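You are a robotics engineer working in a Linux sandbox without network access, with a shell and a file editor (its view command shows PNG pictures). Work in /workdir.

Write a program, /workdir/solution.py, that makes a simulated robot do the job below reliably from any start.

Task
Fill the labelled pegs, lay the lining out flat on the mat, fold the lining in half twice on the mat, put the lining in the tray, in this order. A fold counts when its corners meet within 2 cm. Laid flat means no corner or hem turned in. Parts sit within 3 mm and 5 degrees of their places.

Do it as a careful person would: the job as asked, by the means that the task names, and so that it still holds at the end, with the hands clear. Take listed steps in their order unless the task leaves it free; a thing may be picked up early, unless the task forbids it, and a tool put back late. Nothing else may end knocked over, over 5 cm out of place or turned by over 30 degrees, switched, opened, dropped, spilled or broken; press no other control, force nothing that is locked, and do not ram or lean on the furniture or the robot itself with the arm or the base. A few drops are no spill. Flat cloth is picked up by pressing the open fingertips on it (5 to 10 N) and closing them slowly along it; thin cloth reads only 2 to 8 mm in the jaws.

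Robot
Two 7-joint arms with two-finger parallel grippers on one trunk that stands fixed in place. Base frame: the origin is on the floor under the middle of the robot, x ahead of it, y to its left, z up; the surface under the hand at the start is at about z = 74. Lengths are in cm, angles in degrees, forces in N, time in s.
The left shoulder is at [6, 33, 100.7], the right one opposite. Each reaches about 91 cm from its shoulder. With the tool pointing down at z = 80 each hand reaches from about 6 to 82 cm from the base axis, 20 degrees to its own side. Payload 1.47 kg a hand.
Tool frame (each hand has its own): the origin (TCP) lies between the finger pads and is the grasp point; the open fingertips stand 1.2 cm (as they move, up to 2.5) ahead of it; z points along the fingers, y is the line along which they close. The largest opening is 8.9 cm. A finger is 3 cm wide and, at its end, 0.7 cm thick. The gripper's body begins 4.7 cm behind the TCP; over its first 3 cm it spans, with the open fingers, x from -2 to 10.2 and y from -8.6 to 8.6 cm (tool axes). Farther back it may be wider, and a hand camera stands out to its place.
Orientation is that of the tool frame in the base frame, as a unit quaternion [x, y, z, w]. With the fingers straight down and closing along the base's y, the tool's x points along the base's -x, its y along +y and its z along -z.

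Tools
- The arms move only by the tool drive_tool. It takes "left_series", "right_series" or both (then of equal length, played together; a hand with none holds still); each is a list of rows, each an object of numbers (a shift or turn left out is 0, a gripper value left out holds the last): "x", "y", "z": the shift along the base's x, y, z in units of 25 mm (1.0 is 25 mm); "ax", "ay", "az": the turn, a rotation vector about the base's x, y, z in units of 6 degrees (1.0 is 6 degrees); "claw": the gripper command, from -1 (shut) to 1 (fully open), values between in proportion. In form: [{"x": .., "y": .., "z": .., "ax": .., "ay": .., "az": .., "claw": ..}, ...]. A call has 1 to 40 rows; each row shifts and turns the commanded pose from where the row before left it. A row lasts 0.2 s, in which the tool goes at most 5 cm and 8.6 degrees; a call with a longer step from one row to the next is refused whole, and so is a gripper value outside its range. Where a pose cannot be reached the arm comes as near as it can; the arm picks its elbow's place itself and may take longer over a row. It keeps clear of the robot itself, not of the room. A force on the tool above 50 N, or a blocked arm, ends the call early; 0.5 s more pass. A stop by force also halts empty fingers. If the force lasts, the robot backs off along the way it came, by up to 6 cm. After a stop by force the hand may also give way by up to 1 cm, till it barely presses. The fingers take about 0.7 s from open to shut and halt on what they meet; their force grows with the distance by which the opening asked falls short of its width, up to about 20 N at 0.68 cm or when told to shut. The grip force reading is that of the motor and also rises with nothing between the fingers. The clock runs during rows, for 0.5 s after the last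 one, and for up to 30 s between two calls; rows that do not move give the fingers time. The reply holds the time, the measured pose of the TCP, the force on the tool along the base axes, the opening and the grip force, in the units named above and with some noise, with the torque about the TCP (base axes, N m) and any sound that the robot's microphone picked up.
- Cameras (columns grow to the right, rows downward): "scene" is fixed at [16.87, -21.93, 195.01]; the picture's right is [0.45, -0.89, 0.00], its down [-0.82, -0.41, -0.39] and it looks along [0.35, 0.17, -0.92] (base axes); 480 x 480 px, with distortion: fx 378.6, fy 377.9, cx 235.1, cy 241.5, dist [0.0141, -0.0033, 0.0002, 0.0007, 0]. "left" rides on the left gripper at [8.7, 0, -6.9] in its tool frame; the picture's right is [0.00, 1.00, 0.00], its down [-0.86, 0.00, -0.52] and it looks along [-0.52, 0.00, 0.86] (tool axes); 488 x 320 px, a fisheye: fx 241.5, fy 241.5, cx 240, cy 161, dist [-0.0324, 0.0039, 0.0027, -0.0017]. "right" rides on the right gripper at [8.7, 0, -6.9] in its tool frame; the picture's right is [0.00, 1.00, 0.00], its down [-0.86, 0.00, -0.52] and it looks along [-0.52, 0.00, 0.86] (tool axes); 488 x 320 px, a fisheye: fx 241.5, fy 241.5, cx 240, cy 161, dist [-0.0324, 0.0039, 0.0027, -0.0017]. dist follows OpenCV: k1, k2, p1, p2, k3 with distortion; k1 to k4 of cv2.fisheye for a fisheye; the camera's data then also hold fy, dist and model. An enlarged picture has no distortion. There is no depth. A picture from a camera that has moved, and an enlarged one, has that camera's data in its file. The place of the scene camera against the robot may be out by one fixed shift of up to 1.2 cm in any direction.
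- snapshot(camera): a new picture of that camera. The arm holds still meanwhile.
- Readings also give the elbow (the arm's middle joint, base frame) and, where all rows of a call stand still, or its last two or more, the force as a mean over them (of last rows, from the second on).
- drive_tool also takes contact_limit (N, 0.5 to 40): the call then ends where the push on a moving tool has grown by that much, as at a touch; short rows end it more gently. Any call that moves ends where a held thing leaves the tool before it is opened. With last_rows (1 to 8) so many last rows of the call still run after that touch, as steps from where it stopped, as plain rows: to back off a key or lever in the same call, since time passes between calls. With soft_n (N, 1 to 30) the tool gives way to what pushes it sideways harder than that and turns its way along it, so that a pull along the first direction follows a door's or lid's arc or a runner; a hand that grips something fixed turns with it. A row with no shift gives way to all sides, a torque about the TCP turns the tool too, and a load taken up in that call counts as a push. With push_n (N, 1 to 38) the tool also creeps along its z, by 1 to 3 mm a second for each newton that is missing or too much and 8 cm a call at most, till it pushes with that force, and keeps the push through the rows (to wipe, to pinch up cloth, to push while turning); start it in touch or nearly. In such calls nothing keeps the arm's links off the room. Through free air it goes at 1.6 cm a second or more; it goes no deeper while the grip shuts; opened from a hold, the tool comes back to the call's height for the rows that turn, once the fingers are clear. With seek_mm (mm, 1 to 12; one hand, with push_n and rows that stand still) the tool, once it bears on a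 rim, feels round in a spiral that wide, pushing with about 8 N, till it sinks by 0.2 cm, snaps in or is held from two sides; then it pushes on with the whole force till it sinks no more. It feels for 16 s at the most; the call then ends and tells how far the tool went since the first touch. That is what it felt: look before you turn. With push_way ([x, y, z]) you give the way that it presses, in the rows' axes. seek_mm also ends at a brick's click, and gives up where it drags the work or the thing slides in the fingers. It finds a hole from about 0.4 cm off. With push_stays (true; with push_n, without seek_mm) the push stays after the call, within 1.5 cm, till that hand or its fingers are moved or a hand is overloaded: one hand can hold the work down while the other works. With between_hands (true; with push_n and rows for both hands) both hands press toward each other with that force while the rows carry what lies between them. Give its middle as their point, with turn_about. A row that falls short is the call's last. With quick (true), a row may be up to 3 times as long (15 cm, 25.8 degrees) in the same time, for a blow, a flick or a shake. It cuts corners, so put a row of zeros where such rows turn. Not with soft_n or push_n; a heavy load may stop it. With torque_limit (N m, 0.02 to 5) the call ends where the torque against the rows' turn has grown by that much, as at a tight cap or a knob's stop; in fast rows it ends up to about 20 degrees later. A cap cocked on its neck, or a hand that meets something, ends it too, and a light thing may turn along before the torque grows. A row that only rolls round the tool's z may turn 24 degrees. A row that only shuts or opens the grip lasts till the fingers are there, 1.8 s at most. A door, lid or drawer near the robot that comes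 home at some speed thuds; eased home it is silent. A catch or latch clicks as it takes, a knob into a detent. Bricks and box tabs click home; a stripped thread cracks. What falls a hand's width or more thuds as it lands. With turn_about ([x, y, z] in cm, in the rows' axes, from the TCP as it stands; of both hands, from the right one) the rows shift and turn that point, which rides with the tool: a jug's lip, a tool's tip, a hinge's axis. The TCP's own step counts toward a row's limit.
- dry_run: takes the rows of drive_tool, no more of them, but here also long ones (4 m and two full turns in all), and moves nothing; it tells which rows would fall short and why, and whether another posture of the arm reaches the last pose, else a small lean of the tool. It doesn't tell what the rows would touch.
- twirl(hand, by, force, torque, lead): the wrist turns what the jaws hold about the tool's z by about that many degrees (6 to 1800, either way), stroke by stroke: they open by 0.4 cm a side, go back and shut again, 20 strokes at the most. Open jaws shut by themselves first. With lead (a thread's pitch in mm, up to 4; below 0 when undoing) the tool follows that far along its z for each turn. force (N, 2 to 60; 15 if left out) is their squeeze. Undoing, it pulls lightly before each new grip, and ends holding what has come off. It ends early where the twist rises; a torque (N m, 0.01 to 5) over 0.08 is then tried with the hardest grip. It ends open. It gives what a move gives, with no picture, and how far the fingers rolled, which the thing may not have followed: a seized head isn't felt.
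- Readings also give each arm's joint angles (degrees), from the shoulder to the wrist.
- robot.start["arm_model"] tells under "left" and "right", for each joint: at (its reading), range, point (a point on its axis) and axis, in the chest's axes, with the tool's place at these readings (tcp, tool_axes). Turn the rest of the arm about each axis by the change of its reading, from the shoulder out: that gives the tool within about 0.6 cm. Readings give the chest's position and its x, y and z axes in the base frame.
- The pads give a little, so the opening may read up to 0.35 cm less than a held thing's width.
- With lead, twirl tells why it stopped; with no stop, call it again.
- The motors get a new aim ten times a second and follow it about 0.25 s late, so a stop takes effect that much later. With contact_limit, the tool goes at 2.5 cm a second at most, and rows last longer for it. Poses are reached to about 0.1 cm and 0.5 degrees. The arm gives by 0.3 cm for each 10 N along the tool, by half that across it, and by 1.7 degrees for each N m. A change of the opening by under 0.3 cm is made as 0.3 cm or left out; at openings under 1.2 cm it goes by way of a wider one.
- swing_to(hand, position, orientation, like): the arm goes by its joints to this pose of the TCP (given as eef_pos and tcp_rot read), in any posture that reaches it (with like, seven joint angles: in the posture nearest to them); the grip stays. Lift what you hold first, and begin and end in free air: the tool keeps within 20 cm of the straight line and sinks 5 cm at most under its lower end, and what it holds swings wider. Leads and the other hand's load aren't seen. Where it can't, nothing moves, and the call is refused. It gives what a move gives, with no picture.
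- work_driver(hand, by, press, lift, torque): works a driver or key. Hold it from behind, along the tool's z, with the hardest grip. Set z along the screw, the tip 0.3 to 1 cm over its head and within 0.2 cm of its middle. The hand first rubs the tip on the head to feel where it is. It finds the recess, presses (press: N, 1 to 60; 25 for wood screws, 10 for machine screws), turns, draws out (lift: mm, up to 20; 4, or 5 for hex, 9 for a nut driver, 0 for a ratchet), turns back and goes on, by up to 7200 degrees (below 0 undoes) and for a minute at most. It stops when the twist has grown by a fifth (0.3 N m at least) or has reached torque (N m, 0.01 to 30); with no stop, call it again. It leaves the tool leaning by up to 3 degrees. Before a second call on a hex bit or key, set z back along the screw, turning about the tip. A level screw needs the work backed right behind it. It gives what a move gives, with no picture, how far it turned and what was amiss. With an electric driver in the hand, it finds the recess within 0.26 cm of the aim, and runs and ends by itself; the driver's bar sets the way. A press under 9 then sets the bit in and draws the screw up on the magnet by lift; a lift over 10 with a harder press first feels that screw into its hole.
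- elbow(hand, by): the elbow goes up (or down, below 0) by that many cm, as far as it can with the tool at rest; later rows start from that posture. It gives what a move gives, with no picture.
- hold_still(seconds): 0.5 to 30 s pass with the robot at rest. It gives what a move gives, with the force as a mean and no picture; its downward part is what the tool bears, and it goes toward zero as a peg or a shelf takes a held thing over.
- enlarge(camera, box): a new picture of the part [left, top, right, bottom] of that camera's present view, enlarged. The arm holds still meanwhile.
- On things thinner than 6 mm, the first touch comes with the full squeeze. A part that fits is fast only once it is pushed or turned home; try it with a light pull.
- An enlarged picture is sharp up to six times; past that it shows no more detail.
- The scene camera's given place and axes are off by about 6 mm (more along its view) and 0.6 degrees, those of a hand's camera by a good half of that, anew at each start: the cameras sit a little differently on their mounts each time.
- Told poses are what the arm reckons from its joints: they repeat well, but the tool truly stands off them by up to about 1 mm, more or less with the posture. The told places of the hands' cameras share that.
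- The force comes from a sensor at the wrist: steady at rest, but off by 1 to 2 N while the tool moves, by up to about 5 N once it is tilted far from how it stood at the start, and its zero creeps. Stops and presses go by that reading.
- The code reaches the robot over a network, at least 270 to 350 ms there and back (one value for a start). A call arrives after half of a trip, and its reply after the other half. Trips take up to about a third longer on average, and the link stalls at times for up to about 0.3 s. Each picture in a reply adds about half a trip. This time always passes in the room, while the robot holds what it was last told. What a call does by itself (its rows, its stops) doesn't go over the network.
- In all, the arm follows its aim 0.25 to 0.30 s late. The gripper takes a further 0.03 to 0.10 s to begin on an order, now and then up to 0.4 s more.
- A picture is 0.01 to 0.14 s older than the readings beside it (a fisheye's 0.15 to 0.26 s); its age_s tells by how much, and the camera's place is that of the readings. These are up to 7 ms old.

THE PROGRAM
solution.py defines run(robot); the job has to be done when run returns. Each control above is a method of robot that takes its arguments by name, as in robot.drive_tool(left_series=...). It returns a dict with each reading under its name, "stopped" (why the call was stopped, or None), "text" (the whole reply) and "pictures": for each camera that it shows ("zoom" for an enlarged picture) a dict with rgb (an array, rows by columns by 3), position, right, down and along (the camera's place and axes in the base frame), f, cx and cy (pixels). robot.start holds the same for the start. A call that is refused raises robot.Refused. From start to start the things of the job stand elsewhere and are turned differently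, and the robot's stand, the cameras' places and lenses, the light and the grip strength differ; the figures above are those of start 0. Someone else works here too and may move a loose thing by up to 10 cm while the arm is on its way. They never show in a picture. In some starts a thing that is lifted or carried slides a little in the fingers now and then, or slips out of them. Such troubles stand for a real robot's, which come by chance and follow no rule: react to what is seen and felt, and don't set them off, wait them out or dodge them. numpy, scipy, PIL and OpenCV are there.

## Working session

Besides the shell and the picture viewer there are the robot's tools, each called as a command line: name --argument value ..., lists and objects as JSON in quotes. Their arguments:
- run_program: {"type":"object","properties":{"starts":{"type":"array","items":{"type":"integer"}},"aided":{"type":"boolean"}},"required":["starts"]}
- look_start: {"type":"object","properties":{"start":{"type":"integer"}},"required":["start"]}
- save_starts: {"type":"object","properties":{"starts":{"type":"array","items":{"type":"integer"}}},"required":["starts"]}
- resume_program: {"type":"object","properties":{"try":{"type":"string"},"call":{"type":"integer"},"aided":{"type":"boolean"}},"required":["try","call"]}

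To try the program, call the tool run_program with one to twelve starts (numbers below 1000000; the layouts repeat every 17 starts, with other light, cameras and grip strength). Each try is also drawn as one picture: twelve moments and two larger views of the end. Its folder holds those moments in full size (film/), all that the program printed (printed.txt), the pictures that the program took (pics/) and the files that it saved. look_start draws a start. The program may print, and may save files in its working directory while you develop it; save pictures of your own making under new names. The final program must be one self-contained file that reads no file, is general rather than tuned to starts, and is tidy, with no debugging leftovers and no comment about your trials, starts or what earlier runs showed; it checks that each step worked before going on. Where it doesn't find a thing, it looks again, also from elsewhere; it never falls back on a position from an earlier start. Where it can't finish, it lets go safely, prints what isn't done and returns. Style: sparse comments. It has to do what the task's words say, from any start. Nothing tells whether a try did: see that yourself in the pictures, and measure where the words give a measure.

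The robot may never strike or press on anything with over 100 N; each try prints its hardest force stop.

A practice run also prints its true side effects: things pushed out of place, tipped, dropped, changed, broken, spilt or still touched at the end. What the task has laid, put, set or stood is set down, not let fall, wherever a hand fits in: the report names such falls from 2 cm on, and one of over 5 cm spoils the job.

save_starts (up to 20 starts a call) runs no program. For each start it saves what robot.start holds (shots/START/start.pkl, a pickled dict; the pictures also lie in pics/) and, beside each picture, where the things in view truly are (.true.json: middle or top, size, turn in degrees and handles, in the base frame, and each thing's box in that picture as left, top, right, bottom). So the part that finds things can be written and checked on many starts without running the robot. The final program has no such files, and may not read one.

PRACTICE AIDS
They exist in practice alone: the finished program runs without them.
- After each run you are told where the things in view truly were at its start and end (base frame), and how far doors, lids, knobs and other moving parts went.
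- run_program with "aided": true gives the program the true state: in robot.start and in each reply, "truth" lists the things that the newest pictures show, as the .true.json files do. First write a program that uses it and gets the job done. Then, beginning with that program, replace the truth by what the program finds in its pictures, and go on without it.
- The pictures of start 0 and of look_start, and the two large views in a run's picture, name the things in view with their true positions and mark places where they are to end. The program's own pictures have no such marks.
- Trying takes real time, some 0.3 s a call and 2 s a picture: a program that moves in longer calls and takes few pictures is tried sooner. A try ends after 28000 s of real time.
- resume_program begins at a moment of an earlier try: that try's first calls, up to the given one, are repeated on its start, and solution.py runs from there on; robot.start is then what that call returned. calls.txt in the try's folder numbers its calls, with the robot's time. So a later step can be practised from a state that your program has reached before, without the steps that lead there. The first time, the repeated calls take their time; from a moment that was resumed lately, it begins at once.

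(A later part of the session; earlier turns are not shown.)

```bash
cd /workdir/dev; cat p1_core.py p2_clothsee.py
```

```text
"""Fill the tray's pegs, lay the lining flat, fold it twice and put it in the tray.

Lengths are in cm and angles in degrees, in the base frame. A hand's pose is
[x, y, z, yaw, lean x, lean y]: the lean is the way in which the fingers tilt from straight down.
"""
import cv2
import numpy as np
from scipy import ndimage, optimize
from scipy.spatial.transform import Rotation

HANDS = ("left", "right")
OTHER = {"left": "right", "right": "left"}
SIDE = {"left": 1.0, "right": -1.0}
SHOULDER = {"left": np.array([6.0, 33.0, 100.7]), "right": np.array([6.0, -33.0, 100.7])}
DOWN = np.diag([-1.0, 1.0, -1.0])
FULL_OPEN = 8.9
TABLE = 74.0


class Failed(Exception):
    """A step that could not be done."""


def heading(angle):
    return np.array([np.cos(np.radians(angle)), np.sin(np.radians(angle))])


def bearing(v):
    return float(np.degrees(np.arctan2(v[1], v[0])))


def wrap(angle, period=360.0):
    return (angle + period / 2) % period - period / 2


def length(v):
    return float(np.linalg.norm(v))


def unit(v):
    return np.asarray(v, float) / max(length(v), 1e-9)


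def left_of(v):
    return np.array([-v[1], v[0]])


def pose(xy, z, yaw=0.0, lean=(0.0, 0.0)):
    return np.array([xy[0], xy[1], z, yaw, lean[0], lean[1]], float)


def raised(p, dz):
    return p + [0, 0, dz, 0, 0, 0]


def axes_of(p):
    tilt = Rotation.from_rotvec([p[5], -p[4], 0.0], degrees=True)
    return (tilt * Rotation.from_euler("z", p[3], degrees=True)).as_matrix() @ DOWN


def middle_yaw(hand, xy):
    """The yaw at which the wrist's last joint is in the middle of its range."""
    return bearing(np.asarray(xy)[:2] - SHOULDER[hand][:2]) + 180.0 * SIDE[hand]


def yaw_choices(hand, xy, yaw, period=180.0, span=170.0):
    mid = middle_yaw(hand, xy)
    base = mid + wrap(yaw - mid, period)
    return [base + k * period for k in range(-4, 5) if abs(base + k * period - mid) <= span]


def spare_reach(hand, p):
    """By how much the arm could stretch farther at this pose."""
    along = axes_of(p)[:, 2]
    v = p[:3] - 24.7 * along - SHOULDER[hand]
    axial = float(v @ along)
    return 64.6 - float(np.hypot(axial, length(v - axial * along) - 7.6))


def reaches(hand, p, spare=1.0):
    wrist = p[:3] - 24.7 * axes_of(p)[:, 2] - SHOULDER[hand]
    return spare_reach(hand, p) > spare and length(wrist) > 16.5


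def gap_to_line(points, start, end):
    share = np.clip((points - start) @ (end - start) / max(length(end - start) ** 2, 1e-9), 0, 1)
    return np.linalg.norm(points - start - np.multiply.outer(share, end - start), axis=-1)


def claw_of(width):
    return float(np.clip(2 * width / FULL_OPEN - 1, -1, 1))


class Arms:
    """The robot's two arms, moved by poses."""

    def __init__(self, robot):
        self.robot = robot
        self.reading = robot.start
        self.holding = {}  # for each hand on a corner, its yaw less the way in which that corner opens
        self.squint = 0.0  # how far to the side the right camera sees what is between the fingers

    def call(self, name, **args):
        reply = getattr(self.robot, name)(**args)
        if "left_eef_pos" in reply:
            self.reading = reply
        return reply

    def at(self, hand):
        place = np.array(self.reading[hand + "_eef_pos"], float)
        axes = Rotation.from_quat(self.reading[hand + "_tcp_rot"]).as_matrix()
        along = axes[:, 2]
        lean = unit(along[:2]) * np.degrees(np.arctan2(length(along[:2]), -along[2]))
        level = Rotation.from_rotvec([-lean[1], lean[0], 0.0], degrees=True).as_matrix() @ axes @ DOWN
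        guess = middle_yaw(hand, place) + SIDE[hand] * self.reading[hand + "_joint angles"][6]
        return pose(place, place[2], guess + wrap(bearing(level[:, 0]) - guess), lean)

    def width(self, hand):
        return float(self.reading[hand + "_grip_width"])

    def force(self, hand):
        return np.array(self.reading.get(hand + "_mean force", self.reading[hand + "_wrist_force"]), float)

    def rows(self, stops, step=4.5, turn=8.0, widths=None):
        """Rows that take the hands through these stops, each a dict of hand and pose."""
        now = {hand: self.at(hand) for stop in stops for hand in stop}
        series = {hand: [] for hand in now}
        for stop in stops:
            spans = {hand: stop.get(hand, now[hand]) - now[hand] for hand in now}
            count = max(max(length(d[:3]) / step, length(d[3:]) / turn) for d in spans.values())
            count = max(1, int(np.ceil(count)))
            for hand, span in spans.items():
                for _ in range(count):
                    after = now[hand] + span / count
                    spin = Rotation.from_matrix(axes_of(after) @ axes_of(now[hand]).T).as_rotvec(degrees=True)
                    values = np.r_[span[:3] / count / 2.5, spin / 6.0]
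                    series[hand].append(dict(zip(("x", "y", "z", "ax", "ay", "az"), map(float, values))))
                    now[hand] = after
        for hand, width in (widths or {}).items():
            series[hand][0]["claw"] = claw_of(width)
        return series

    def play(self, series, **options):
        count = len(next(iter(series.values())))
        for first in range(0, count, 40):
            part = {hand + "_series": rows[first:first + 40] for hand, rows in series.items()}
            reply = self.call("drive_tool", **part, **options)
            if reply["stopped"]:
                break
        return reply

    def go(self, *stops, step=4.5, turn=8.0, widths=None, **options):
        return self.play(self.rows(stops, step, turn, widths), **options)

    def move(self, hand, *poses, width=None, **options):
        return self.go(*({hand: p} for p in poses), widths=None if width is None else {hand: width}, **options)

    def grip(self, widths, count=1, **options):
        """Take the jaws to these widths, evenly over so many rows."""
        series = {hand: [{"claw": claw_of(w)} for w in np.linspace(self.width(hand), width, count + 1)[1:]] + [{}]
                  for hand, width in widths.items()}
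        return self.play(series, **options)

    def snap(self, camera, box=None):
        if box is None:
            picture = dict(self.call("snapshot", camera=camera)["pictures"][camera])
        else:
            picture = dict(self.call("enlarge", camera=camera, box=box)["pictures"]["zoom"])
        picture["image"] = balanced(picture["rgb"])[0]
        return picture

    def lift(self, hands, by, **options):
        return self.go({hand: raised(self.at(hand), by) for hand in hands}, **options)

    def is_at(self, hand, p):
        return length(self.at(hand)[:3] - p[:3]) < 0.6 and length(self.at(hand)[3:] - p[3:]) < 4


# ---------------------------------------------------------------- pictures

def frame_of(picture):
    return np.array([picture["right"], picture["down"], picture["along"]], float)


def project(picture, points):
    """Pixels of points in the base frame."""
    local = (np.asarray(points, float) - picture["position"]) @ frame_of(picture).T
    radius = np.maximum(np.hypot(local[..., 0], local[..., 1]), 1e-9)
    if picture.get("model") == "fisheye":
        angle = np.minimum(np.arctan2(radius, local[..., 2]), 1.5)
        scale = angle * np.polyval(np.r_[picture["dist"][::-1], 1.0], angle ** 2) / radius
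    else:
        scale = 1.0 / np.maximum(local[..., 2], 1e-3)
    return local[..., :2] * scale[..., None] * [picture["f"], picture.get("fy", picture["f"])] + [
        picture["cx"], picture["cy"]]


def rays(picture, pixels):
    """Unit directions in the base frame through these pixels."""
    flat = (np.asarray(pixels, float) - [picture["cx"], picture["cy"]]) / [
        picture["f"], picture.get("fy", picture["f"])]
    radius = np.maximum(np.linalg.norm(flat, axis=-1, keepdims=True), 1e-9)
    angle = np.arctan(radius)
    if picture.get("model") == "fisheye":
        angle = radius
        for _ in range(8):
            angle = radius / np.polyval(np.r_[picture["dist"][::-1], 1.0], angle ** 2)
    return np.concatenate([flat / radius * np.sin(angle), np.cos(angle)], -1) @ frame_of(picture)


def on_level(picture, pixels, z):
    way = rays(picture, pixels)
    return picture["position"] + way * (z - picture["position"][2]) / np.minimum(way[..., 2:], -1e-3)


MAT_COLOUR = np.array([72.0, 105.0, 91.0])


def balanced(rgb, gain=None):
    """The picture with each channel scaled so that the green mat has its usual colour, and that scale."""
    image = rgb.astype(np.float32)
    if gain is None:
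        hsv = cv2.cvtColor(image / 255, cv2.COLOR_RGB2HSV)
        mat = (hsv[..., 0] > 85) & (hsv[..., 0] < 200) & (hsv[..., 1] > 0.15) & (hsv[..., 2] > 0.15)
        gain = MAT_COLOUR / np.median(image[mat], axis=0) if mat.mean() > 0.02 else np.ones(3)
    return image * np.asarray(gain, np.float32), gain


def hsv_of(image):
    return cv2.cvtColor(np.maximum(image, 0).astype(np.float32) / 255, cv2.COLOR_RGB2HSV).transpose(2, 0, 1)


# ---------------------------------------------------------------- seeing the lining

SPACING = 0.2
SQUARE = np.array([[-1, -1], [1, -1], [1, 1], [-1, 1]])


def clear_of_gripper(picture):
    """The part of a hand camera's picture that the open gripper and the lens's rim leave free."""
    rows, cols = np.mgrid[:picture["rgb"].shape[0], :picture["rgb"].shape[1]]
    if picture.get("model") != "fisheye":
        return rows >= 0
    inside = (np.hypot(cols - 243.5, rows - 160) < 236) & (rows > 0)
    return inside & ((rows < 192) | ((abs(cols - 243.5) < 72) & (rows < 290)))


def lining_mask(image):
    hue, sat, val = hsv_of(cv2.GaussianBlur(image, (0, 0), 0.7))
    yellow = (hue > 36) & (hue < 75) & (val > 0.05)
    sure = cv2.morphologyEx((yellow & (sat > 0.56) & (val > 0.16)).astype(np.uint8), cv2.MORPH_OPEN, np.ones((3, 3)))
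    likely = yellow & (sat > 0.30) & ((hue > 41) | (sat > 0.5))
    labels, _ = ndimage.label(likely)
    counts = np.bincount(labels[sure > 0], minlength=2)
    counts[0] = 0
    if counts.max() < 40:
        return np.zeros(image.shape[:2], bool)
    mask = cv2.morphologyEx((labels == counts.argmax()).astype(np.uint8), cv2.MORPH_CLOSE, np.ones((3, 3)))
    return ndimage.binary_fill_holes(mask)


def resampled(ring):
    ring = np.vstack([ring, ring[:1]])
    run = np.r_[0, np.cumsum(np.linalg.norm(np.diff(ring, axis=0), axis=1))]
    marks = np.arange(0, run[-1], SPACING)
    return np.stack([np.interp(marks, run, ring[:, k]) for k in (0, 1)], 1)


class Outline:
    """The lining's outline in one picture, on the level of the table, counter-clockwise."""

    def __init__(self, picture):
        self.picture = picture
        self.mask = lining_mask(picture["image"])
        if not self.mask.any():
            raise Failed("the lining is not in view")
        fine = cv2.resize(cv2.GaussianBlur(self.mask.astype(np.float32), (0, 0), 0.6), None, fx=3, fy=3) > 0.5
        ring = max(cv2.findContours(fine.astype(np.uint8), cv2.RETR_EXTERNAL, cv2.CHAIN_APPROX_NONE)[0], key=len)
        self.pixels = ndimage.gaussian_filter1d((ring[:, 0] - 1) / 3.0, 1.5, axis=0, mode="wrap")
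        points = np.clip(on_level(picture, self.pixels, TABLE + 0.2)[:, :2], -150, 200)
        if cv2.contourArea(points.astype(np.float32), oriented=True) < 0:
            points = points[::-1]
        self.points = resampled(points)
        free = ndimage.binary_erosion(clear_of_gripper(picture), iterations=2)
        spots = self.pixel_of(self.points)
        self.seen = free[spots[:, 1], spots[:, 0]]
        moments = cv2.moments(self.points.astype(np.float32))
        self.area = moments["m00"]
        self.middle = np.array([moments["m10"], moments["m01"]]) / max(self.area, 1e-6)
        self.axes = heading(wrap(box_round(self.points)[1], 90) + np.array([0, 90])).T

    def pixel_of(self, points):
        spots = project(self.picture, np.c_[points, np.full(len(points), TABLE + 0.2)])
        return np.clip(np.round(spots), 0, np.array(self.mask.shape[::-1]) - 1).astype(int)

    def depth(self, xy):
        """How far inside the outline this place lies."""
        return cv2.pointPolygonTest(self.points.astype(np.float32), (float(xy[0]), float(xy[1])), True)

    def stretch(self, index, start, end):
        """The outline's points from so many cm after this point to so many."""
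        steps = np.arange(round(start / SPACING), round(end / SPACING) + 1)
        return self.points[(index + steps) % len(self.points)]

    def corners(self):
        """Pointed places: dicts of tip, inward direction, opening angle and how crooked their sides are."""
        shift = round(2.0 / SPACING)
        ahead = np.roll(self.points, -shift, 0) - self.points
        behind = self.points - np.roll(self.points, shift, 0)
        turn = np.degrees(np.arctan2(behind[:, 0] * ahead[:, 1] - behind[:, 1] * ahead[:, 0], (ahead * behind).sum(1)))
        peaks = (turn == ndimage.maximum_filter1d(turn, 2 * shift + 1, mode="wrap")) & (turn > 28) & self.seen
        return [self.corner(index, 0.8, 3.5) for index in np.flatnonzero(peaks)]

    def corner(self, index, start, end):
        """The corner at this point, from lines through the outline so many cm to either side of it."""
        tip, lines, crooked = self.points[index], [], 0.0
        for part in (self.stretch(index, start, end), self.stretch(index, -end, -start)):
            mean = part.mean(0)
            way = np.linalg.svd(part - mean, full_matrices=False)[2][0]
            lines.append((mean, way if way @ (mean - tip) > 0 else -way))
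            crooked = max(crooked, float(np.std((part - mean) @ left_of(way))))
        (a, u), (b, v) = lines
        meet = a + u * np.linalg.lstsq(np.c_[u, -v], b - a, rcond=None)[0][0]
        return dict(tip=meet if length(meet - tip) < 0.6 else tip, inward=unit(u + v), sides=(u, v), crooked=crooked,
                    angle=float(np.degrees(np.arccos(np.clip(u @ v, -1, 1)))),
                    blunt=np.linalg.norm(self.points - meet, axis=1).min(),
                    runs=(self.straight(index, 1, a, u), self.straight(index, -1, b, v)))

    def outermost(self):
        """The indices of the four outermost points, counter-clockwise from the near right one."""
        return (self.points @ (SQUARE @ self.axes).T).argmax(0)

    def straight(self, index, sense, point, way):
        """For how many cm the outline follows this line."""
        part = self.stretch(index, 0, 12) if sense > 0 else self.stretch(index, -12, 0)[::-1]
        off = abs((part - point) @ left_of(way))[4:] > 0.3 + 0.02 * np.arange(len(part) - 4) * SPACING
        return (4 + (off.argmax() if off.any() else len(off))) * SPACING
```

```bash
cd /workdir/dev; cat p5_spread.py
```

```text
# ---------------------------------------------------------------- handling the lining

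LONG, SHORT = 39.6, 32.4
TOUCH, BRINK = TABLE + 2.4, 22.0
TENT, ALONG, INSIDE = 4.2, 4.3, 1.6
TIP = 2.3
SPREAD, ROUNDS = 0.65, 36


def find_board(arms, edge=np.inf):
    """The middle of the board's right end, and the way to its left end, which may overhang the table's edge."""
    for view in (REST["left"], pose([40, 38], 104, 20, [-16, 0])):
        picture = look_from(arms, "left", view)
        plan = Plan(picture, under(picture), 26, TABLE + 0.8, 0.2)
        plan.near &= (plan.grid[..., 0] > 23) & (plan.grid[..., 1] < edge - 1.5)
        for points in plan.blobs("wood", 90):
            middle, yaw, long, short = box_round(points)
            yaw = 90 + wrap(yaw - 90, 180)
            if long < 27 and (long > 21 or points[:, 1].max() > edge - 2) and abs(short - 7.5) < 1.5:
                return middle - long / 2 * heading(yaw), yaw
    raise Failed("the board is not in view")


def slide_board(arms, board, goal):
    """Take the board by its long edges and slide it to this place of its right end and this yaw."""
    grasp, release = (pose(end + 8 * heading(yaw), TABLE + 1.75, yaw) for end, yaw in (board, goal))
    arms.move("left", raised(grasp, 8), raised(grasp, 2), width=FULL_OPEN)
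    arms.move("left", grasp, step=0.5, contact_limit=4)
    if arms.at("left")[2] < grasp[2] + 0.45:
        arms.grip({"left": 6.8}, 3)
        arms.move("left", raised(release, 0.2), step=1.5)
        arms.grip({"left": FULL_OPEN}, 2)
    arms.lift(["left"], 9)


def move_board(arms, goal, edge=np.inf):
    for _ in range(4):
        board = find_board(arms, edge)
        log('board', board, goal)
        if length(board[0] - goal[0]) < 2 and abs(board[1] - goal[1]) < 10:
            return
        slide_board(arms, board, goal)
    raise Failed("the board does not slide to its place")


def in_reach(hand, p):
    """This pose, with the fingers leaning outwards as far as the reach calls for."""
    way = unit(p[:2] - SHOULDER[hand][:2])
    leans = (p + np.r_[0, 0, 0, 0, angle * way] for angle in range(0, 50, 5))
    return next((q for q in leans if spare_reach(hand, q) > 2.5), p)


def tips_at(xy, z, way, lean, side=1):
    """The pose with the fingertips at this point, closing along `way` and leaning along it."""
    p = pose(xy, z, bearing(way) + 90 * side, lean * way)
    p[:3] -= TIP * axes_of(p)[:, 2]
    return p


def parked(arms, busy):
    return {hand: REST[hand] for hand in HANDS if hand not in busy and hand not in arms.holding}


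def look_down(arms, hand, xy, z, turned=False):
    """A picture from a camera straight over this place, with the hand as usual or turned half round."""
    mid = middle_yaw(hand, xy)
    yaw = 180.0 * SIDE[hand] if turned else float(np.clip(360 * round(mid / 360), mid - 168, mid + 168))
    view = pose(xy + 6.5 * heading(yaw), z, yaw, -16 * heading(yaw))
    arms.go({hand: view, **parked(arms, [hand])}, widths={hand: FULL_OPEN})
    return arms.snap(hand)


def see(arms, hand, xy, z=112, turned=False):
    return Outline(look_down(arms, hand, np.asarray(xy), z, turned))


def closer(arms, hand, outline):
    """The same outline from an enlarged picture, if that holds all of it."""
    if not outline.seen.all():
        return outline
    low, high = outline.pixels.min(0) - 14, outline.pixels.max(0) + 14
    sharper = Outline(arms.snap(hand, [int(v) for v in np.clip(np.r_[low, high], 0, [487, 319, 487, 319])]))
    return sharper if sharper.seen.all() else outline


def survey(arms, home):
    for hand in HANDS:
        if arms.reading[hand + "_elbow"][2] < 114:
            log('ELBOW', hand, arms.reading[hand + "_elbow"], arms.reading[hand + "_joint angles"])
            arms.call("elbow", hand=hand, by=50)
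            log('  now', arms.reading[hand + "_elbow"], arms.reading[hand + "_joint angles"])
    for hand, shift in (("right", [0, 0]), ("left", [5, 30]), ("right", [0, -34])):
        picture = look_down(arms, hand, home + shift, 112)
        if lining_mask(picture["image"]).any():
            break
    outline = Outline(picture)
    if length(outline.middle - home) > 14 or not outline.seen.all():
        xy = np.clip(outline.middle, [36, -42], [52, 36])
        hand = "left" if xy[1] > 0 else "right"
        outline = see(arms, hand, xy, 104 if xy[0] > 44 else 112)
    return closer(arms, hand, outline)


def claw_rows(start, end, count, shift=(0, 0)):
    return [dict(claw=claw_of(width), x=shift[0] / count / 2.5, y=shift[1] / count / 2.5)
            for width in np.linspace(start, end, count + 1)[1:]]


def land(arms, spots, width):
    """Bring the fingertips to just over these spots."""
    high = {hand: in_reach(hand, raised(spot, np.clip(arms.at(hand)[2] - spot[2], 3, 14))) for hand, spot in spots.items()}
    if any(not arms.is_at(hand, rest) for hand, rest in parked(arms, spots).items()):
        arms.go(parked(arms, spots))
    arms.go(high, {hand: raised(spot, 2.5) for hand, spot in spots.items()}, widths=dict.fromkeys(spots, width))
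    if not all(arms.is_at(hand, raised(spot, 2.5)) for hand, spot in spots.items()):
        raise Failed("the lining is out of reach")
    arms.go({hand: raised(spot, 0.5) for hand, spot in spots.items()}, step=0.5, contact_limit=8)


def check_hold(arms):
    if any(arms.width(hand) < 0.08 for hand in arms.holding):
        raise Failed("the lining is not in the fingers")


def pinch(arms, spots, push=8, width=TENT):
    """Raise a pleat under each hand; the hands close in as far as the pleats shorten the lining between them."""
    land(arms, spots, width)
    series = {}
    for hand, spot in spots.items():
        jaws, towards = heading(spot[3] + 90), unit(spots.get(OTHER[hand], spot)[:2] - spot[:2])
        series[hand] = [{}] * 3 + claw_rows(width, 0, 5, (jaws @ towards) * jaws * width / 2) + [{}]
    arms.play(series, push_n=push)
    arms.lift(spots, 3, step=1.5)
    rep(arms, 'pinched', spots)
    check_hold(arms)


def unpinch(arms, outward, lean=0.0):
    """Lay the short ends outwards, then open the fingers on the mat, which pulls the pleats out."""
    stops, series = [{}, {}, {}], {}
    for hand, out in outward.items():
        here = arms.at(hand)
        for stop, (back, z, tilt) in zip(stops, [(0, 5, lean), (3, 0.9, lean), (2.5, 0.6, 0)]):
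            stop[hand] = pose(here[:2] - back * out, TOUCH + z, here[3], tilt * out)
        series[hand] = [{}] * 4 + claw_rows(0.3, TENT + 0.4, 7, 4.8 * out) + [{}]
        del arms.holding[hand]
    arms.go(*stops, step=1.2)
    rep(arms, 'touched', outward)
    arms.play(series, push_n=5)
    arms.lift(outward, 7)
    rep(arms, 'released', [])


def tip_ways(arms, hands):
    """For each of these hands, the way along its jaws on which the tip of its corner lies."""
    jaws = {hand: heading(arms.at(hand)[3] + 90) for hand in hands}
    return {hand: -way * np.sign(way @ heading(arms.at(hand)[3] - arms.holding[hand])) for hand, way in jaws.items()}


def bear(arms, *stops, step=3.0):
    """Move hands that hold the lining."""
    stops = [{hand: in_reach(hand, p) for hand, p in stop.items()} for stop in stops]
    arms.go(*stops, step=step)
    check_hold(arms)
    if any(length(arms.at(hand)[:3] - p[:3]) > 3 for hand, p in stops[-1].items()):
        raise Failed("the lining cannot be carried there")


def put_down(arms, home):
    """Lower whatever part of the lining the hands hold to the mat and let go of it."""
    hands = list(arms.holding)
    arms.holding.clear()
    if hands:
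        low = {hand: pose(np.clip(arms.at(hand)[:2], home - [12, 17], home + [12, 42]), TOUCH + 3, arms.at(hand)[3])
               for hand in hands}
        arms.go(low, step=3)
        arms.grip(dict.fromkeys(hands, TENT))
    arms.go({hand: raised(arms.at(hand), max(0.0, 90 - arms.at(hand)[2])) for hand in HANDS})


# ---------------------------------------------------------------- laying the lining flat

def at_corner(arms, hand, corner, towards, facing):
    """The pose that pinches one hem near the corner, such that the hand can turn the corner to `facing`."""
    u, v = sorted(corner["sides"], key=lambda side: -side @ towards)
    xy = corner["tip"] + ALONG * u + INSIDE * unit(v - (v @ u) * u)
    turn = wrap(facing - bearing(corner["inward"]))
    yaw = min(yaw_choices(hand, xy, bearing(u) + 90, span=186), key=lambda y: abs(y + turn - 80 * SIDE[hand]))
    yaw = float(np.clip(yaw, middle_yaw(hand, xy) - 172, middle_yaw(hand, xy) + 172))
    arms.holding[hand] = yaw + turn - facing
    return pose(xy, TOUCH, yaw)


def flaw(corner):
    """How unlike a plain, flat corner of the lining this one is."""
    runs = min(max(corner["runs"]), 7) + min(*corner["runs"], 5)
    return abs(corner["angle"] - 88) + 100 * corner["crooked"] + 4 * (12 - runs)


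def better_side(corner, outline):
    """The corner's straighter side, or the one that seems the longer where both are straight."""
    if min(corner["runs"]) < 9:
        return corner["sides"][int(np.argmax(corner["runs"]))]
    return max(corner["sides"], key=lambda side: ((outline.points - corner["tip"]) @ side).max())


def is_free(arms, hand, xy):
    """Whether this hand can get at this place, clear of the table's edge, the leaflet and the other hand."""
    return (xy[0] > BRINK + 2.5 and (xy[0] < FAR_LIMIT - 2 or xy[1] > 27) and reaches(hand, pose(xy, TOUCH + 3), 2)
            and length(xy - arms.at(OTHER[hand])[:2]) > 20 * (OTHER[hand] in arms.holding))


def free_corners(arms, hand, home, outline):
    return [corner for corner in outline.corners()
            if corner["tip"][1] > home[1] - 23 and is_free(arms, hand, corner["tip"] + 3 * corner["inward"])]


def abreast(arms, middle, gap, z, splay=0):
    """The hands side by side; the held corners face each other, turned away from the robot by `splay`."""
    return {hand: pose(middle + [0, SIDE[hand] * gap / 2], z, arms.holding[hand] - SIDE[hand] * (90 - splay))
            for hand in HANDS}


def tauten(arms, middle, z, splay=0):
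    """Lift the lining, draw the hands apart until it is taut and return their distance."""
    gap = length(arms.at("left")[:3] - arms.at("right")[:3]) - 1.5
    bear(arms, {hand: raised(arms.at(hand), 6) for hand in HANDS}, abreast(arms, middle, gap, z, splay))
    apart = abreast(arms, middle, 50, z, splay)
    arms.go({hand: np.r_[apart[hand][:4], arms.at(hand)[4:]] for hand in HANDS}, step=0.5, contact_limit=3)
    check_hold(arms)
    rep(arms, 'taut')
    return length(arms.at("left")[:3] - arms.at("right")[:3]) - 0.5


def lay_by_hem(arms, home, gap, drop):
    """Let the lining hang from the hem between the hands, draw it out towards the robot and let go."""
    top = TOUCH + drop - INSIDE

    def stop(x, z):
        return abreast(arms, home + [x, 0], gap, z, 45)

    bear(arms, stop(15, top + 2))
    bear(arms, stop(13, top - 1), stop(1, (top + TOUCH) / 2), stop(-9, TOUCH + 6), stop(-12, TOUCH + 5), step=2.5)
    unpinch(arms, tip_ways(arms, HANDS))


def trail(arms, home):
    """Let the lining hang from the left hand and lay it down as a rope."""
    here, yaw = arms.at("left"), arms.holding["left"] - 90
    bear(arms, {"left": pose(here[:2] * 0.6 + [17, 10], 106, here[3] * 0.6 + yaw * 0.4)},
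         {"left": pose([43, 12], 127, yaw, [12, -8])}, {"left": pose(home + [2, -10], 126, yaw, [18, -28])}, step=4)
    bear(arms, {"left": pose(home + [3, 18], 103, yaw, [5, -5])}, {"left": pose(home + [3, 42], 82, yaw)}, step=3.5)


def fetch(arms, home, outline):
    """Take the lining anywhere clear of the tray's walls and draw it to the free part of the mat."""
    tray, hand = find_tray(arms), "left" if outline.middle[1] > home[1] else "right"
    grid = outline.middle + np.mgrid[-20:21:2, -20:21:2].reshape(2, -1).T
    spots = [xy for xy in grid if outline.depth(xy) > 2 and is_free(arms, hand, xy)
             and tray.level(xy + 3.5 * SQUARE).max() < DECK]
    if not spots:
        raise Failed("the lining is out of reach")
    spot = pose(max(spots, key=outline.depth), TOUCH, 90 * SIDE[hand])
    arms.holding[hand] = 0
    pinch(arms, {hand: spot})
    bear(arms, {hand: raised(spot, 24)}, {hand: pose(home + [0, 10], TOUCH + 16, spot[3])})
    put_down(arms, home)


def open_out(arms, home, outline, missed):
    """From any state: the rope's tail is a corner, and the stretched diagonal lays the next corner bare."""
    corners = [corner for corner in free_corners(arms, "left", home, outline)
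               if all(length(corner["tip"] - tip) > 2.5 for tip in missed)]
    if not corners:
        return fetch(arms, home, outline)
    corner = min(corners, key=lambda c: flaw(c) + c["tip"][0] / 3)
    log('corner', short(corner), round(flaw(corner)))
    missed.append(corner["tip"])
    pinch(arms, {"left": at_corner(arms, "left", corner, better_side(corner, outline), -90)})
    missed.clear()
    trail(arms, home)
    rep(arms, 'trailed', ['left'])
    held, corners = arms.at("left")[:2], free_corners(arms, "right", home, see(arms, "right", home + [2, 2], 104))
    if not corners:
        raise Failed("the lining's tail is out of reach")
    corner = max(corners, key=lambda c: length(c["tip"] - held) - flaw(c) / 8)
    log('tail', short(corner), round(flaw(corner)))
    pinch(arms, {"right": at_corner(arms, "right", corner, corner["sides"][int(np.argmax(corner["runs"]))], 90)})
    gap = tauten(arms, home + [-10, 6], 104)
    for _ in range(2):
        log('gap', round(gap, 1))
        middle = home + [0, gap / 2 - 16]
        bear(arms, abreast(arms, middle + [-12, 0], gap, 104), abreast(arms, middle + [9, 0], gap, 82),
             abreast(arms, middle + [13, 0], gap, TOUCH + 4), step=2.5)
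        unpinch(arms, tip_ways(arms, ["left"]))
        held, outline = arms.at("right")[:2], see(arms, "left", home + [0, 12], 104)
        corners = [c for c in free_corners(arms, "left", home, outline)
                   if 24 < length(c["tip"] - held) < 40 and c["tip"][0] < held[0] - 10]
        for c in corners: log('  ', short(c), round(flaw(c)), round(length(c['tip'] - held), 1))
        rep(arms, 'triangle', []); log('area', round(outline.area / LONG / SHORT, 2))
        if not corners or outline.area > SPREAD * LONG * SHORT:
            return unpinch(arms, tip_ways(arms, ["right"]))
        corner = min(corners, key=lambda c: flaw(c) - length(c["tip"] - held))
        pinch(arms, {"left": at_corner(arms, "left", corner, held - corner["tip"], -45)})
        gap = tauten(arms, home + [4, 2], 104, 45)
        if gap < LONG - 3:
            break
    log('hem gap', round(gap, 1))
    lay_by_hem(arms, home, gap, SHORT if length(corner["tip"] - held) > SHORT - 1 else LONG)


def sides_of(corners):
    return np.linalg.norm(corners - np.roll(corners, -1, 0), axis=1)


def is_plain(corner):
    return corner["blunt"] < 0.8 and abs(corner["angle"] - 90) < 13 and corner["crooked"] < 0.15


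class Sheet:
    """How a spread lining differs from a flat one. Its corners run counter-clockwise from the near right one."""

    def __init__(self, outline):
        self.outline = outline
        self.slant = bearing(outline.axes[0])
        indices = outline.outermost()
        corners = [outline.corner(index, 2.6, 7) for index in indices]
        self.points = outline.points[indices]
        self.plain = np.array([is_plain(corner) for corner in corners])
        boxed = [(outline.stretch(index, -12, 12) @ outline.axes.T * signs).max(0) * signs @ outline.axes
                 for index, signs in zip(indices, SQUARE)]
        self.tips = np.where(self.plain[:, None], [corner["tip"] for corner in corners], boxed)
        sides = sides_of(self.tips)
        self.across = sides[[1, 3]].max() > SHORT + 1.8
        scale = np.clip(np.max(sides / [SHORT, LONG, SHORT, LONG]), 0.98, 1.02)
        self.lack = [SHORT, LONG, SHORT, LONG] - sides / scale
        self.share = outline.area / (LONG * SHORT * scale ** 2)
        skew = length(self.tips[2] - self.tips[0]) - length(self.tips[3] - self.tips[1])
        dent = -min(outline.depth(xy) for a, b in zip(self.tips, np.roll(self.tips, 1, 0)) for xy in np.linspace(a, b, 12)[2:-2])
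        self.full = self.lack.max() < 1.1 and self.share > 0.95 and abs(skew) < 2.2 and dent < 0.9
        log('  share', round(self.share, 3), 'lack', self.lack, 'skew', round(skew, 1), 'hem', round(dent, 1), 'spread',
            [f"{'+' if p else '-'}{c['blunt']:.1f}/{c['angle']:.0f}/{c['crooked']:.2f}" for c, p in zip(corners, self.plain)], round(self.slant))

    def inside(self, k, along, deep):
        """The place so far from this corner along its near or far hem, and so far inside that hem."""
        return self.tips[k] + along * unit(self.tips[3 - k] - self.tips[k]) + deep * unit(self.tips[k ^ 1] - self.tips[k])

    def look_at_corners(self, arms):
        """From straight above, a corner that stands up looks blunt too."""
        for k in (0, 1, 3, 2):
            outline = see(arms, "right" if k < 2 else "left", self.tips[k], 93, k in (1, 2))
            corner = outline.corner(np.linalg.norm(outline.points - self.tips[k], axis=1).argmin(), 2.6, 7)
            self.plain[k] = is_plain(corner)
            log('  close', k, f"{corner['blunt']:.1f}/{corner['angle']:.0f}/{corner['crooked']:.2f}")


def comb(arms, home, sheet):
    """Take the lining by a pleat along its far hem and draw it up over the table's edge."""
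    way, spots = unit(sheet.tips[2] - sheet.tips[1]), {}
    for hand, k in (("left", 2), ("right", 1)):
        places = [sheet.inside(k, along, 4.9) for along in (4, 5, 6, 7, 8)]
        xy = next((xy for xy in places if sheet.outline.depth(xy) > 3.2), max(places, key=sheet.outline.depth))
        spots[hand] = pose(xy, TOUCH, bearing(way) + 180 * SIDE[hand])
    if length(spots["left"][:2] - spots["right"][:2]) < 21 or spots["left"][0] < BRINK + 10:
        raise Failed("the far hem is too short")
    arms.holding = dict.fromkeys(HANDS, 0)
    pinch(arms, spots)
    gap = length(arms.at("left")[:2] - arms.at("right")[:2])

    def stop(x, z):
        return {hand: pose([x, home[1] + SIDE[hand] * gap / 2], z, 90 + 180 * SIDE[hand]) for hand in HANDS}

    top = 106 if sheet.across else 112
    bear(arms, {hand: raised(arms.at(hand), 12) for hand in HANDS}, stop(36, top), stop(BRINK - 3, top))
    rep(arms, 'hang')
    bear(arms, stop(BRINK - 3, 90))
    rep(arms, 'low'); log(*[arms.reading[h + k] for h in HANDS for k in ('_elbow', '_joint angles')])
    bear(arms, stop(28, 86), stop(40, 83), stop(home[0] + SHORT / 2 - 7, TOUCH + 5), step=2)
    rep(arms, 'drawn')
    unpinch(arms, dict.fromkeys(HANDS, heading(0)), 25)


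def drag(arms, first, *stops, width=0, push=4):
    """Press on the lining with the fingertips at the first stop and slide it along through the others."""
    land(arms, first, width)
    level = [{hand: np.r_[p[:2], arms.at(hand)[2], p[3:]] for hand, p in stop.items()} for stop in stops]
    arms.play({hand: [{}] * 8 + rows + [{}] for hand, rows in arms.rows(level, 1.2, 5.5).items()}, push_n=push)
    rep(arms, 'dragged', first)
    arms.lift(first, 6)


def flanking(left, right):
    return {"left": pose(left, TOUCH, 90), "right": pose(right, TOUCH, -90)}


def turn(arms, home, sheet, by):
    """Press near two opposite corners and turn the lining by this angle, clear of the leaflet and the tray."""
    outline, first = sheet.outline, 90 - by / 2
    local = outline.points @ outline.axes.T
    middle = (local.min(0) + local.max(0)) / 2 @ outline.axes
    path = [(middle, 0)]
    for angle in np.linspace(0, by, 10):
        x, y = ((outline.points - middle) @ [heading(angle), heading(angle + 90)]).T
        path.append(([min(home[0], FAR_LIMIT - 1.5 - x.max()), home[1] + max(0, -22.5 - y.min())], angle))
    for radius in range(19, 13, -1):
        stops = [{hand: pose(centre + SIDE[hand] * radius * heading(first + angle), TOUCH, first + angle - 90 + 90 * SIDE[hand])
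                  for hand in HANDS} for centre, angle in path]
        if (min(outline.depth(p[:2]) for p in stops[0].values()) > 2.2
                and min(p[0] for stop in stops for p in stop.values()) > BRINK + 2.5):
            break
    log('turn', radius, middle, round(by))
    drag(arms, *stops)


def stretch(arms, home, sheet):
    """Press on the two corners that lie too close together by the most, and draw them to their places."""
    corners, wanted = sheet.tips, home + SQUARE * [SHORT / 2, LONG / 2]
    pairs = [pair for pair in ((2, 0), (3, 1), (2, 1), (3, 0)) if corners[pair, 0].min() > BRINK + 0.6] or [(2, 1)]
    pair = max(pairs, key=lambda p: length(wanted[p[0]] - wanted[p[1]]) - length(corners[p[0]] - corners[p[1]]))
    spots = [sheet.inside(k, 2.2, 1.3) + sheet.points[k] - corners[k] for k in pair]
    shifts = [wanted[k] - corners[k] + 0.4 * unit(wanted[k] - wanted[other]) for k, other in (pair, pair[::-1])]
    log('pair', pair)
    drag(arms, *(flanking(*np.maximum(xy, [BRINK + 2.4, -np.inf])) for xy in (spots, np.add(spots, shifts))))


def wipe(arms, home, sheet):
    """Slide the near hem over the table's edge and draw it back, which opens corners that are turned under."""
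    near = np.array([sheet.inside(k, 6, 12) for k in (3, 0)])
    far = np.array([sheet.inside(k, 4, 3) for k in (2, 1)])
    shift = np.array([BRINK + 2.5, home[1]]) - [near[:, 0].min(), near[:, 1].mean()]
    drag(arms, flanking(*near), flanking(*(near + shift)))
    drag(arms, flanking(*(far + shift)), flanking(*(far - far.mean(0) + home + [SHORT / 2 - 3, 0])))


def brush(arms, sheet, k):
    """Brush outwards just over this corner, which opens a flap, while the other hand holds the lining down."""
    hand, tip, way = "right" if k < 2 else "left", sheet.tips[k], unit(SQUARE[k] @ sheet.outline.axes)
    yaw = min(yaw_choices(hand, tip, bearing(way) + 90, span=176), key=lambda y: abs(tip[0] - 9 * heading(y)[0] - 40))

    def stop(back):
        p = tips_at(tip - back * way, TABLE, way, 10)
        return np.r_[p[:3], yaw, p[4:]]

    anchor = tip - 33 * way
    land(arms, {hand: stop(2 * abs(sheet.outline.depth(tip)) + 3.5),
                OTHER[hand]: pose(anchor, TOUCH, min(yaw_choices(OTHER[hand], anchor, yaw), key=abs))}, 0)
    arms.play({OTHER[hand]: [{}] * 8}, push_n=4, push_stays=True)
    arms.move(hand, raised(stop(0.5), 0.45), raised(stop(-1.5), 0.35), step=0.6)
    rep(arms, 'brushed')
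    arms.lift(HANDS, 6)


def remedy(sheet, done):
    """The next step, given the steps that were done since the lining was last opened out."""
    marks = [k for k, step in enumerate(done) if step in ("comb", "wipe", "turn")]
    last, recent = (done[marks[-1]], done[marks[-1]:]) if marks else (None, done)
    nearly = sheet.share > 0.9
    if sheet.share < SPREAD - 0.08 * len(marks[:1]) or len(done) > 26:
        return "open"
    if abs(sheet.slant) > 22 and "align" not in recent:
        return "align"
    if last is None and not nearly:
        return "comb"
    if not sheet.across:
        return "comb" if done[-2:] == ["turn", "turn"] else "turn"
    if not sheet.full and recent.count("stretch") < (5 if nearly else 3):
        return "stretch"
    for k in np.flatnonzero(~sheet.plain):
        if nearly and k not in recent:
            return k
    if nearly and not sheet.plain[[0, 3]].all() and last != "wipe":
        return "wipe"
    return "comb" if last == "turn" and sheet.plain[[1, 2]].any() else "turn"


def lay_flat(arms, home):
    done, missed = [], []
    for _ in range(ROUNDS):
        try:
            outline = survey(arms, home)
            rep(arms, 'LOOK', [])
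            sheet = Sheet(outline)
            if sheet.full and sheet.plain.all():
                sheet.look_at_corners(arms)
                if sheet.plain.all():
                    return
            step = remedy(sheet, done)
            log('STEP', step, [arms.reading[h + '_joint angles'] for h in HANDS])
            done = [] if step == "open" else done + [step]
            if step == "open":
                open_out(arms, home, outline, missed)
            elif step == "align":
                turn(arms, home, sheet, -sheet.slant)
            elif step == "turn":
                turn(arms, home, sheet, max(-96, -90 - sheet.slant))
            elif step in range(4):
                brush(arms, sheet, step)
            else:
                dict(comb=comb, stretch=stretch, wipe=wipe)[step](arms, home, sheet)
        except Failed as trouble:
            log('TROUBLE', trouble)
            put_down(arms, home)
    raise Failed("the lining does not lie flat")
```

```bash
cd /workdir/dev; cat p6_fold.py dbg.py e40.py
```

```text
# ---------------------------------------------------------------- folding the lining

LANE, RIM, OVERHANG, BITE = 45.0, 2.0, 2.6, 2.0


def find_edge(arms, home):
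    """The y of the table's left edge, which lies a rim's width beyond the mat."""
    found = []
    for turned in (False, True):
        picture = look_down(arms, "left", np.array([LANE, home[1] + 49]), 100, turned)
        plan = Plan(picture, picture["position"][:2], 16, TABLE, 0.1)
        green = ndimage.binary_opening(plan.masks["green"], iterations=3)
        found.append(np.median(np.where(green, plan.grid[..., 1], -np.inf).max(1)[100:220]))
    log('edge', found)
    return np.mean(found) + RIM


def measure(arms, hand, xy, z=112):
    """The outermost corners as the mean of two opposite views, which cancels the camera's errors."""
    views = [see(arms, hand, xy, z, turned) for turned in (False, True)]
    return np.mean([outline.points[outline.outermost()] for outline in views], axis=0)


def fold_first(arms, home):
    """Pinch a crest along the middle, lift it until both halves hang free and draw them out on the mat."""
    corners = measure(arms, "right", home)
    log('flat', str(corners).replace('\n', ''), sides_of(corners)); truth(arms, 'FLAT')
    right, left = corners[:2].mean(0), corners[2:].mean(0)
    way = unit(left - right)
    arms.holding = dict.fromkeys(HANDS, 0)
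    pinch(arms, {"left": pose(left - 3 * way, TOUCH, bearing(way) + 180),
                 "right": pose(right + 3 * way, TOUCH, bearing(way) - 180)})
    gap, free = length(arms.at("left")[:2] - arms.at("right")[:2]), TABLE + 0.7 + SHORT / 2

    def stop(x, z, lean=0.0):
        return {hand: pose(home + [x, SIDE[hand] * gap / 2], z, 90 + 180 * SIDE[hand], [-lean, 0]) for hand in HANDS}

    bear(arms, {hand: raised(arms.at(hand), 8) for hand in HANDS}, stop(-12.5, free + 2), step=2.5)
    bear(arms, stop(-7, free - 0.7), stop(-0.5, free - 5.2, 14), stop(7, TABLE + 6, 35), stop(9.5, TABLE + 3.9, 35), step=2)
    arms.grip(dict.fromkeys(HANDS, 3))
    arms.holding.clear()
    arms.go(stop(12, TABLE + 8, 35), stop(9.5, TABLE + 14), step=2)
    truth(arms, 'FOLD1')


def slide(arms, *stops):
    """Press on the folded lining with the open left hand and slide it through these places and yaws."""
    drag(arms, *({"left": pose(xy, TOUCH, yaw)} for xy, yaw in stops), width=7, push=5)


def long_way(corners):
    return unit(corners[2:].mean(0) - corners[:2].mean(0))


def slide_over_edge(arms, corners, edge, size):
    """Slide the folded lining until its left end overhangs the table's edge; returns that end and its direction."""
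    end, way = corners[2:].mean(0), long_way(corners)
    for _ in range(3):
        start = end - (OVERHANG + 6.5) * way
        slide(arms, (start, bearing(way) + 90), ([LANE, min(start[1] + 6, edge - 6.5)], 180), ([LANE, edge - 6.5], 180))
        corners = measure(arms, "left", [LANE, edge + OVERHANG - size + 4], 106)
        way = long_way(corners)
        end = corners[:2].mean(0) + size * way
        log('piece', str(corners).replace('\n', ''), sides_of(corners), 'end', end); truth(arms, 'SLIDE')
        if abs(end[1] - edge - OVERHANG) < 0.7 and abs(bearing(way) - 90) < 4:
            return end, way
    raise Failed("the lining does not slide to the table's edge")


def take_by_faces(arms, end, way):
    def stop(out, z, lean=-75):
        return tips_at(end + out * way, TABLE + z, way, lean)

    arms.move("left", stop(3, 10, -30), stop(3, 0), width=4.4)
    rep(arms, 'before', ['left'])
    arms.move("left", stop(0.5, -0.4), stop(-BITE, -0.1), step=0.6, contact_limit=4)
    arms.grip({"left": 0}, 4)
    arms.holding = {"left": 0}
    rep(arms, 'faces', ['left'])
    arms.call('enlarge', camera='left', box=[150, 70, 340, 260])
    check_hold(arms)


def check_piece(corners, size):
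    """Layers that do not meet make the folded lining wider, longer or askew."""
    excess = sides_of(corners) - [SHORT / 2, size, SHORT / 2, size]
    skew = length(corners[2] - corners[0]) - length(corners[3] - corners[1])
    log('CHECK', excess, round(skew, 1))
    if abs(excess).max() > 2.5:
        raise Failed("the corners of the folded lining do not meet")
    return corners


def fold_second(arms, home, edge):
    """Carry the strip's left end over onto its right end."""
    end, way = slide_over_edge(arms, check_piece(measure(arms, "left", home + [0, 6], 108), LONG), edge, LONG)
    take_by_faces(arms, end, way)
    half = LONG / 2 - BITE

    def stop(run, z, lean):
        return {"left": tips_at(end - (BITE + run) * way, TABLE + z, way, lean)}

    bear(arms, stop(1, 4, -55), stop(half / 2, half / 2 + 1.5, -25), stop(half, half - 0.5, 0), step=2)
    bear(arms, stop(1.5 * half, half / 2 + 1.5, 25), stop(2 * half - 1.8, 4.5, 42), step=2)
    bear(arms, stop(2 * half, 1.5, 45), step=1)
    rep(arms, 'down', ['left'])
    arms.grip({"left": 1.6})
    arms.holding.clear()
    arms.go(stop(2 * half + 3.5, 3.5, 45), stop(2 * half + 3.5, 12, 20), step=1.5)
    truth(arms, 'FOLD2')


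def raise_crest(arms, edge):
    """Bend the second fold upwards at the table's edge, so that a finger cannot ride over it."""
    corners = check_piece(measure(arms, "left", [LANE, edge - 27], 100), LONG / 2)
    end, way = slide_over_edge(arms, corners, edge, LONG / 2)
    take_by_faces(arms, end, way)

    def stop(run, z, lean):
        return {"left": tips_at(end - (BITE + run) * way, TABLE + z, way, lean)}

    bear(arms, stop(0.5, 1, -50), stop(1.5, 1, 0), stop(2.5, 1, 30), step=1)
    arms.grip({"left": 2.5})
    arms.holding.clear()
    arms.go(stop(0, 6, 30), stop(0, 12, 0), step=1.5)
    truth(arms, 'CURL')


def put_in_tray(arms, edge):
    """Turn the raised crest towards the tray, take it and draw the lining low over the tray's wall."""
    raise_crest(arms, edge)
    tray = find_tray(arms)
    corners = measure(arms, "left", [LANE, edge - 14], 100)
    spot, ready = [LANE, edge - 31], tray.place(-3.8, 32)
    slide(arms, (corners.mean(0), bearing(long_way(corners))), (spot, 110), (spot, 270), (ready, 270 + tray.yaw))
    truth(arms, 'TURNED')
    corners = check_piece(measure(arms, "right", ready - [0, 6], 100), LONG / 2)
    crest, way = corners[:2].mean(0), long_way(corners)
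    arms.holding = {"right": 0}
    land(arms, {"right": tips_at(crest + 0.2 * way, TABLE + 0.4, way, 8, -3)}, 3.6)
    arms.play({"right": [{}] * 7 + claw_rows(3.6, 0, 6, 1.5 * way) + [{}]}, push_n=5)
    rep(arms, 'crest', ['right'])
    arms.call('enlarge', camera='right', box=[150, 70, 340, 260])

    def stop(y, z, lean):
        return {"right": tips_at(tray.place(-3.8, y), TABLE + z, tray.axes[1], lean, -3)}

    bear(arms, stop(21, 4, 20), stop(15, 6, 40), stop(0, 5.5, 40), stop(-6.1, 4, 35), stop(-8.6, 2, 35), step=1.5)
    rep(arms, 'laid', ['right'])
    arms.grip({"right": 2})
    arms.holding.clear()
    arms.go(stop(-10.3, 5.5, 35), stop(-11, 14, 10), step=1.5)
    corners = measure(arms, "right", tray.well, 100)
    truth(arms, 'TRAY')
    tray = find_tray(arms)
    log('in well', abs((corners - tray.well) @ tray.axes.T).max(0))
    if (abs((check_piece(corners, LONG / 2) - tray.well) @ tray.axes.T) > [10.8, 12.2]).any():
        raise Failed("the lining is not in the tray")


import time as _t, pickle as _pk, builtins as _b
np.set_printoptions(precision=1, suppress=True, linewidth=170)
_T0 = _t.time()
def log(*a):
    with open('log.txt', 'a') as f: _b.print(*a, file=f)
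def lin(a):
    return [t for t in a.reading.get('truth', []) if t['name'] == 'lining']
def rep(a, tag='', hands=HANDS):
    o = a.reading
    s = ' '.join(f"{h[0]}{a.at(h)[:4]} F{a.force(h)} w{a.width(h)}/{o[h+'_finger_force']}" for h in hands)
    l = lin(a)
    log(f"[{tag}] t{o['time_s']} r{_t.time()-_T0:.0f} {s}", *( [str(l[0]['own_corners']).replace(' ',''), l[0]['lies_open']] if l else []))
_call = Arms.call
def _logged(self, name, **args):
    r = _call(self, name, **args)
    for line in r.get('text', '').split('\n'):
        if any(k in line for k in ('out of reach', 'sound', 'heard', 'microphone', 'stopped')) and 'as much as was asked' not in line:
            log('   !!', r.get('time_s'), line[:260])
    return r
Arms.call = _logged
def short(c): return {k: np.round(v, 2 if k == 'crooked' else 1).tolist() for k, v in c.items() if k not in ('sides', 'index', 'blunt')}
def truth(a, tag):
    l = lin(a)
    if not l: return log(tag, 'no truth')
    k = np.array(l[0]['own_corners'])
    g = [round(length(k[i] - k[j]), 1) for i, j in ((0, 1), (2, 3), (0, 3), (1, 2), (0, 2), (1, 3))]
    log(tag, 't', a.reading['time_s'], 'gaps', g, 'open', l[0]['lies_open'], 'top', l[0]['top_z'], str(l[0]['own_corners']).replace(' ', ''))
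def run(robot):
    a = Arms(robot)
    try:
        if robot.start['time_s'] > 1:
            global ROUNDS
            ROUNDS = 7
            home = np.array([40, -5.5])
            log(*[a.reading[h + k] for h in HANDS for k in ('_elbow', '_joint angles')])
            return lay_flat(a, home)
        tray = fill_pegs(a)
        home = np.array([40.0, tray.middle[1] + 36.5])
        board = find_board(a)
        move_board(a, (board[0] + [0, np.clip(home[1] + 30 - board[0][1], 0, 15)], board[1]), home[1] + 51.5)
        log('CLOTH', a.reading['time_s'])
        lay_flat(a, home)
        edge = find_edge(a, home)
        fold_first(a, home)
        fold_second(a, home, edge)
        put_in_tray(a, edge)
        move_board(a, board, edge)
    except Failed as e:
        log('FAILED', e)
        print('FAILED', e)
        a.snap('scene')
    print(a.reading['time_s'], round(_t.time()-_T0))
```

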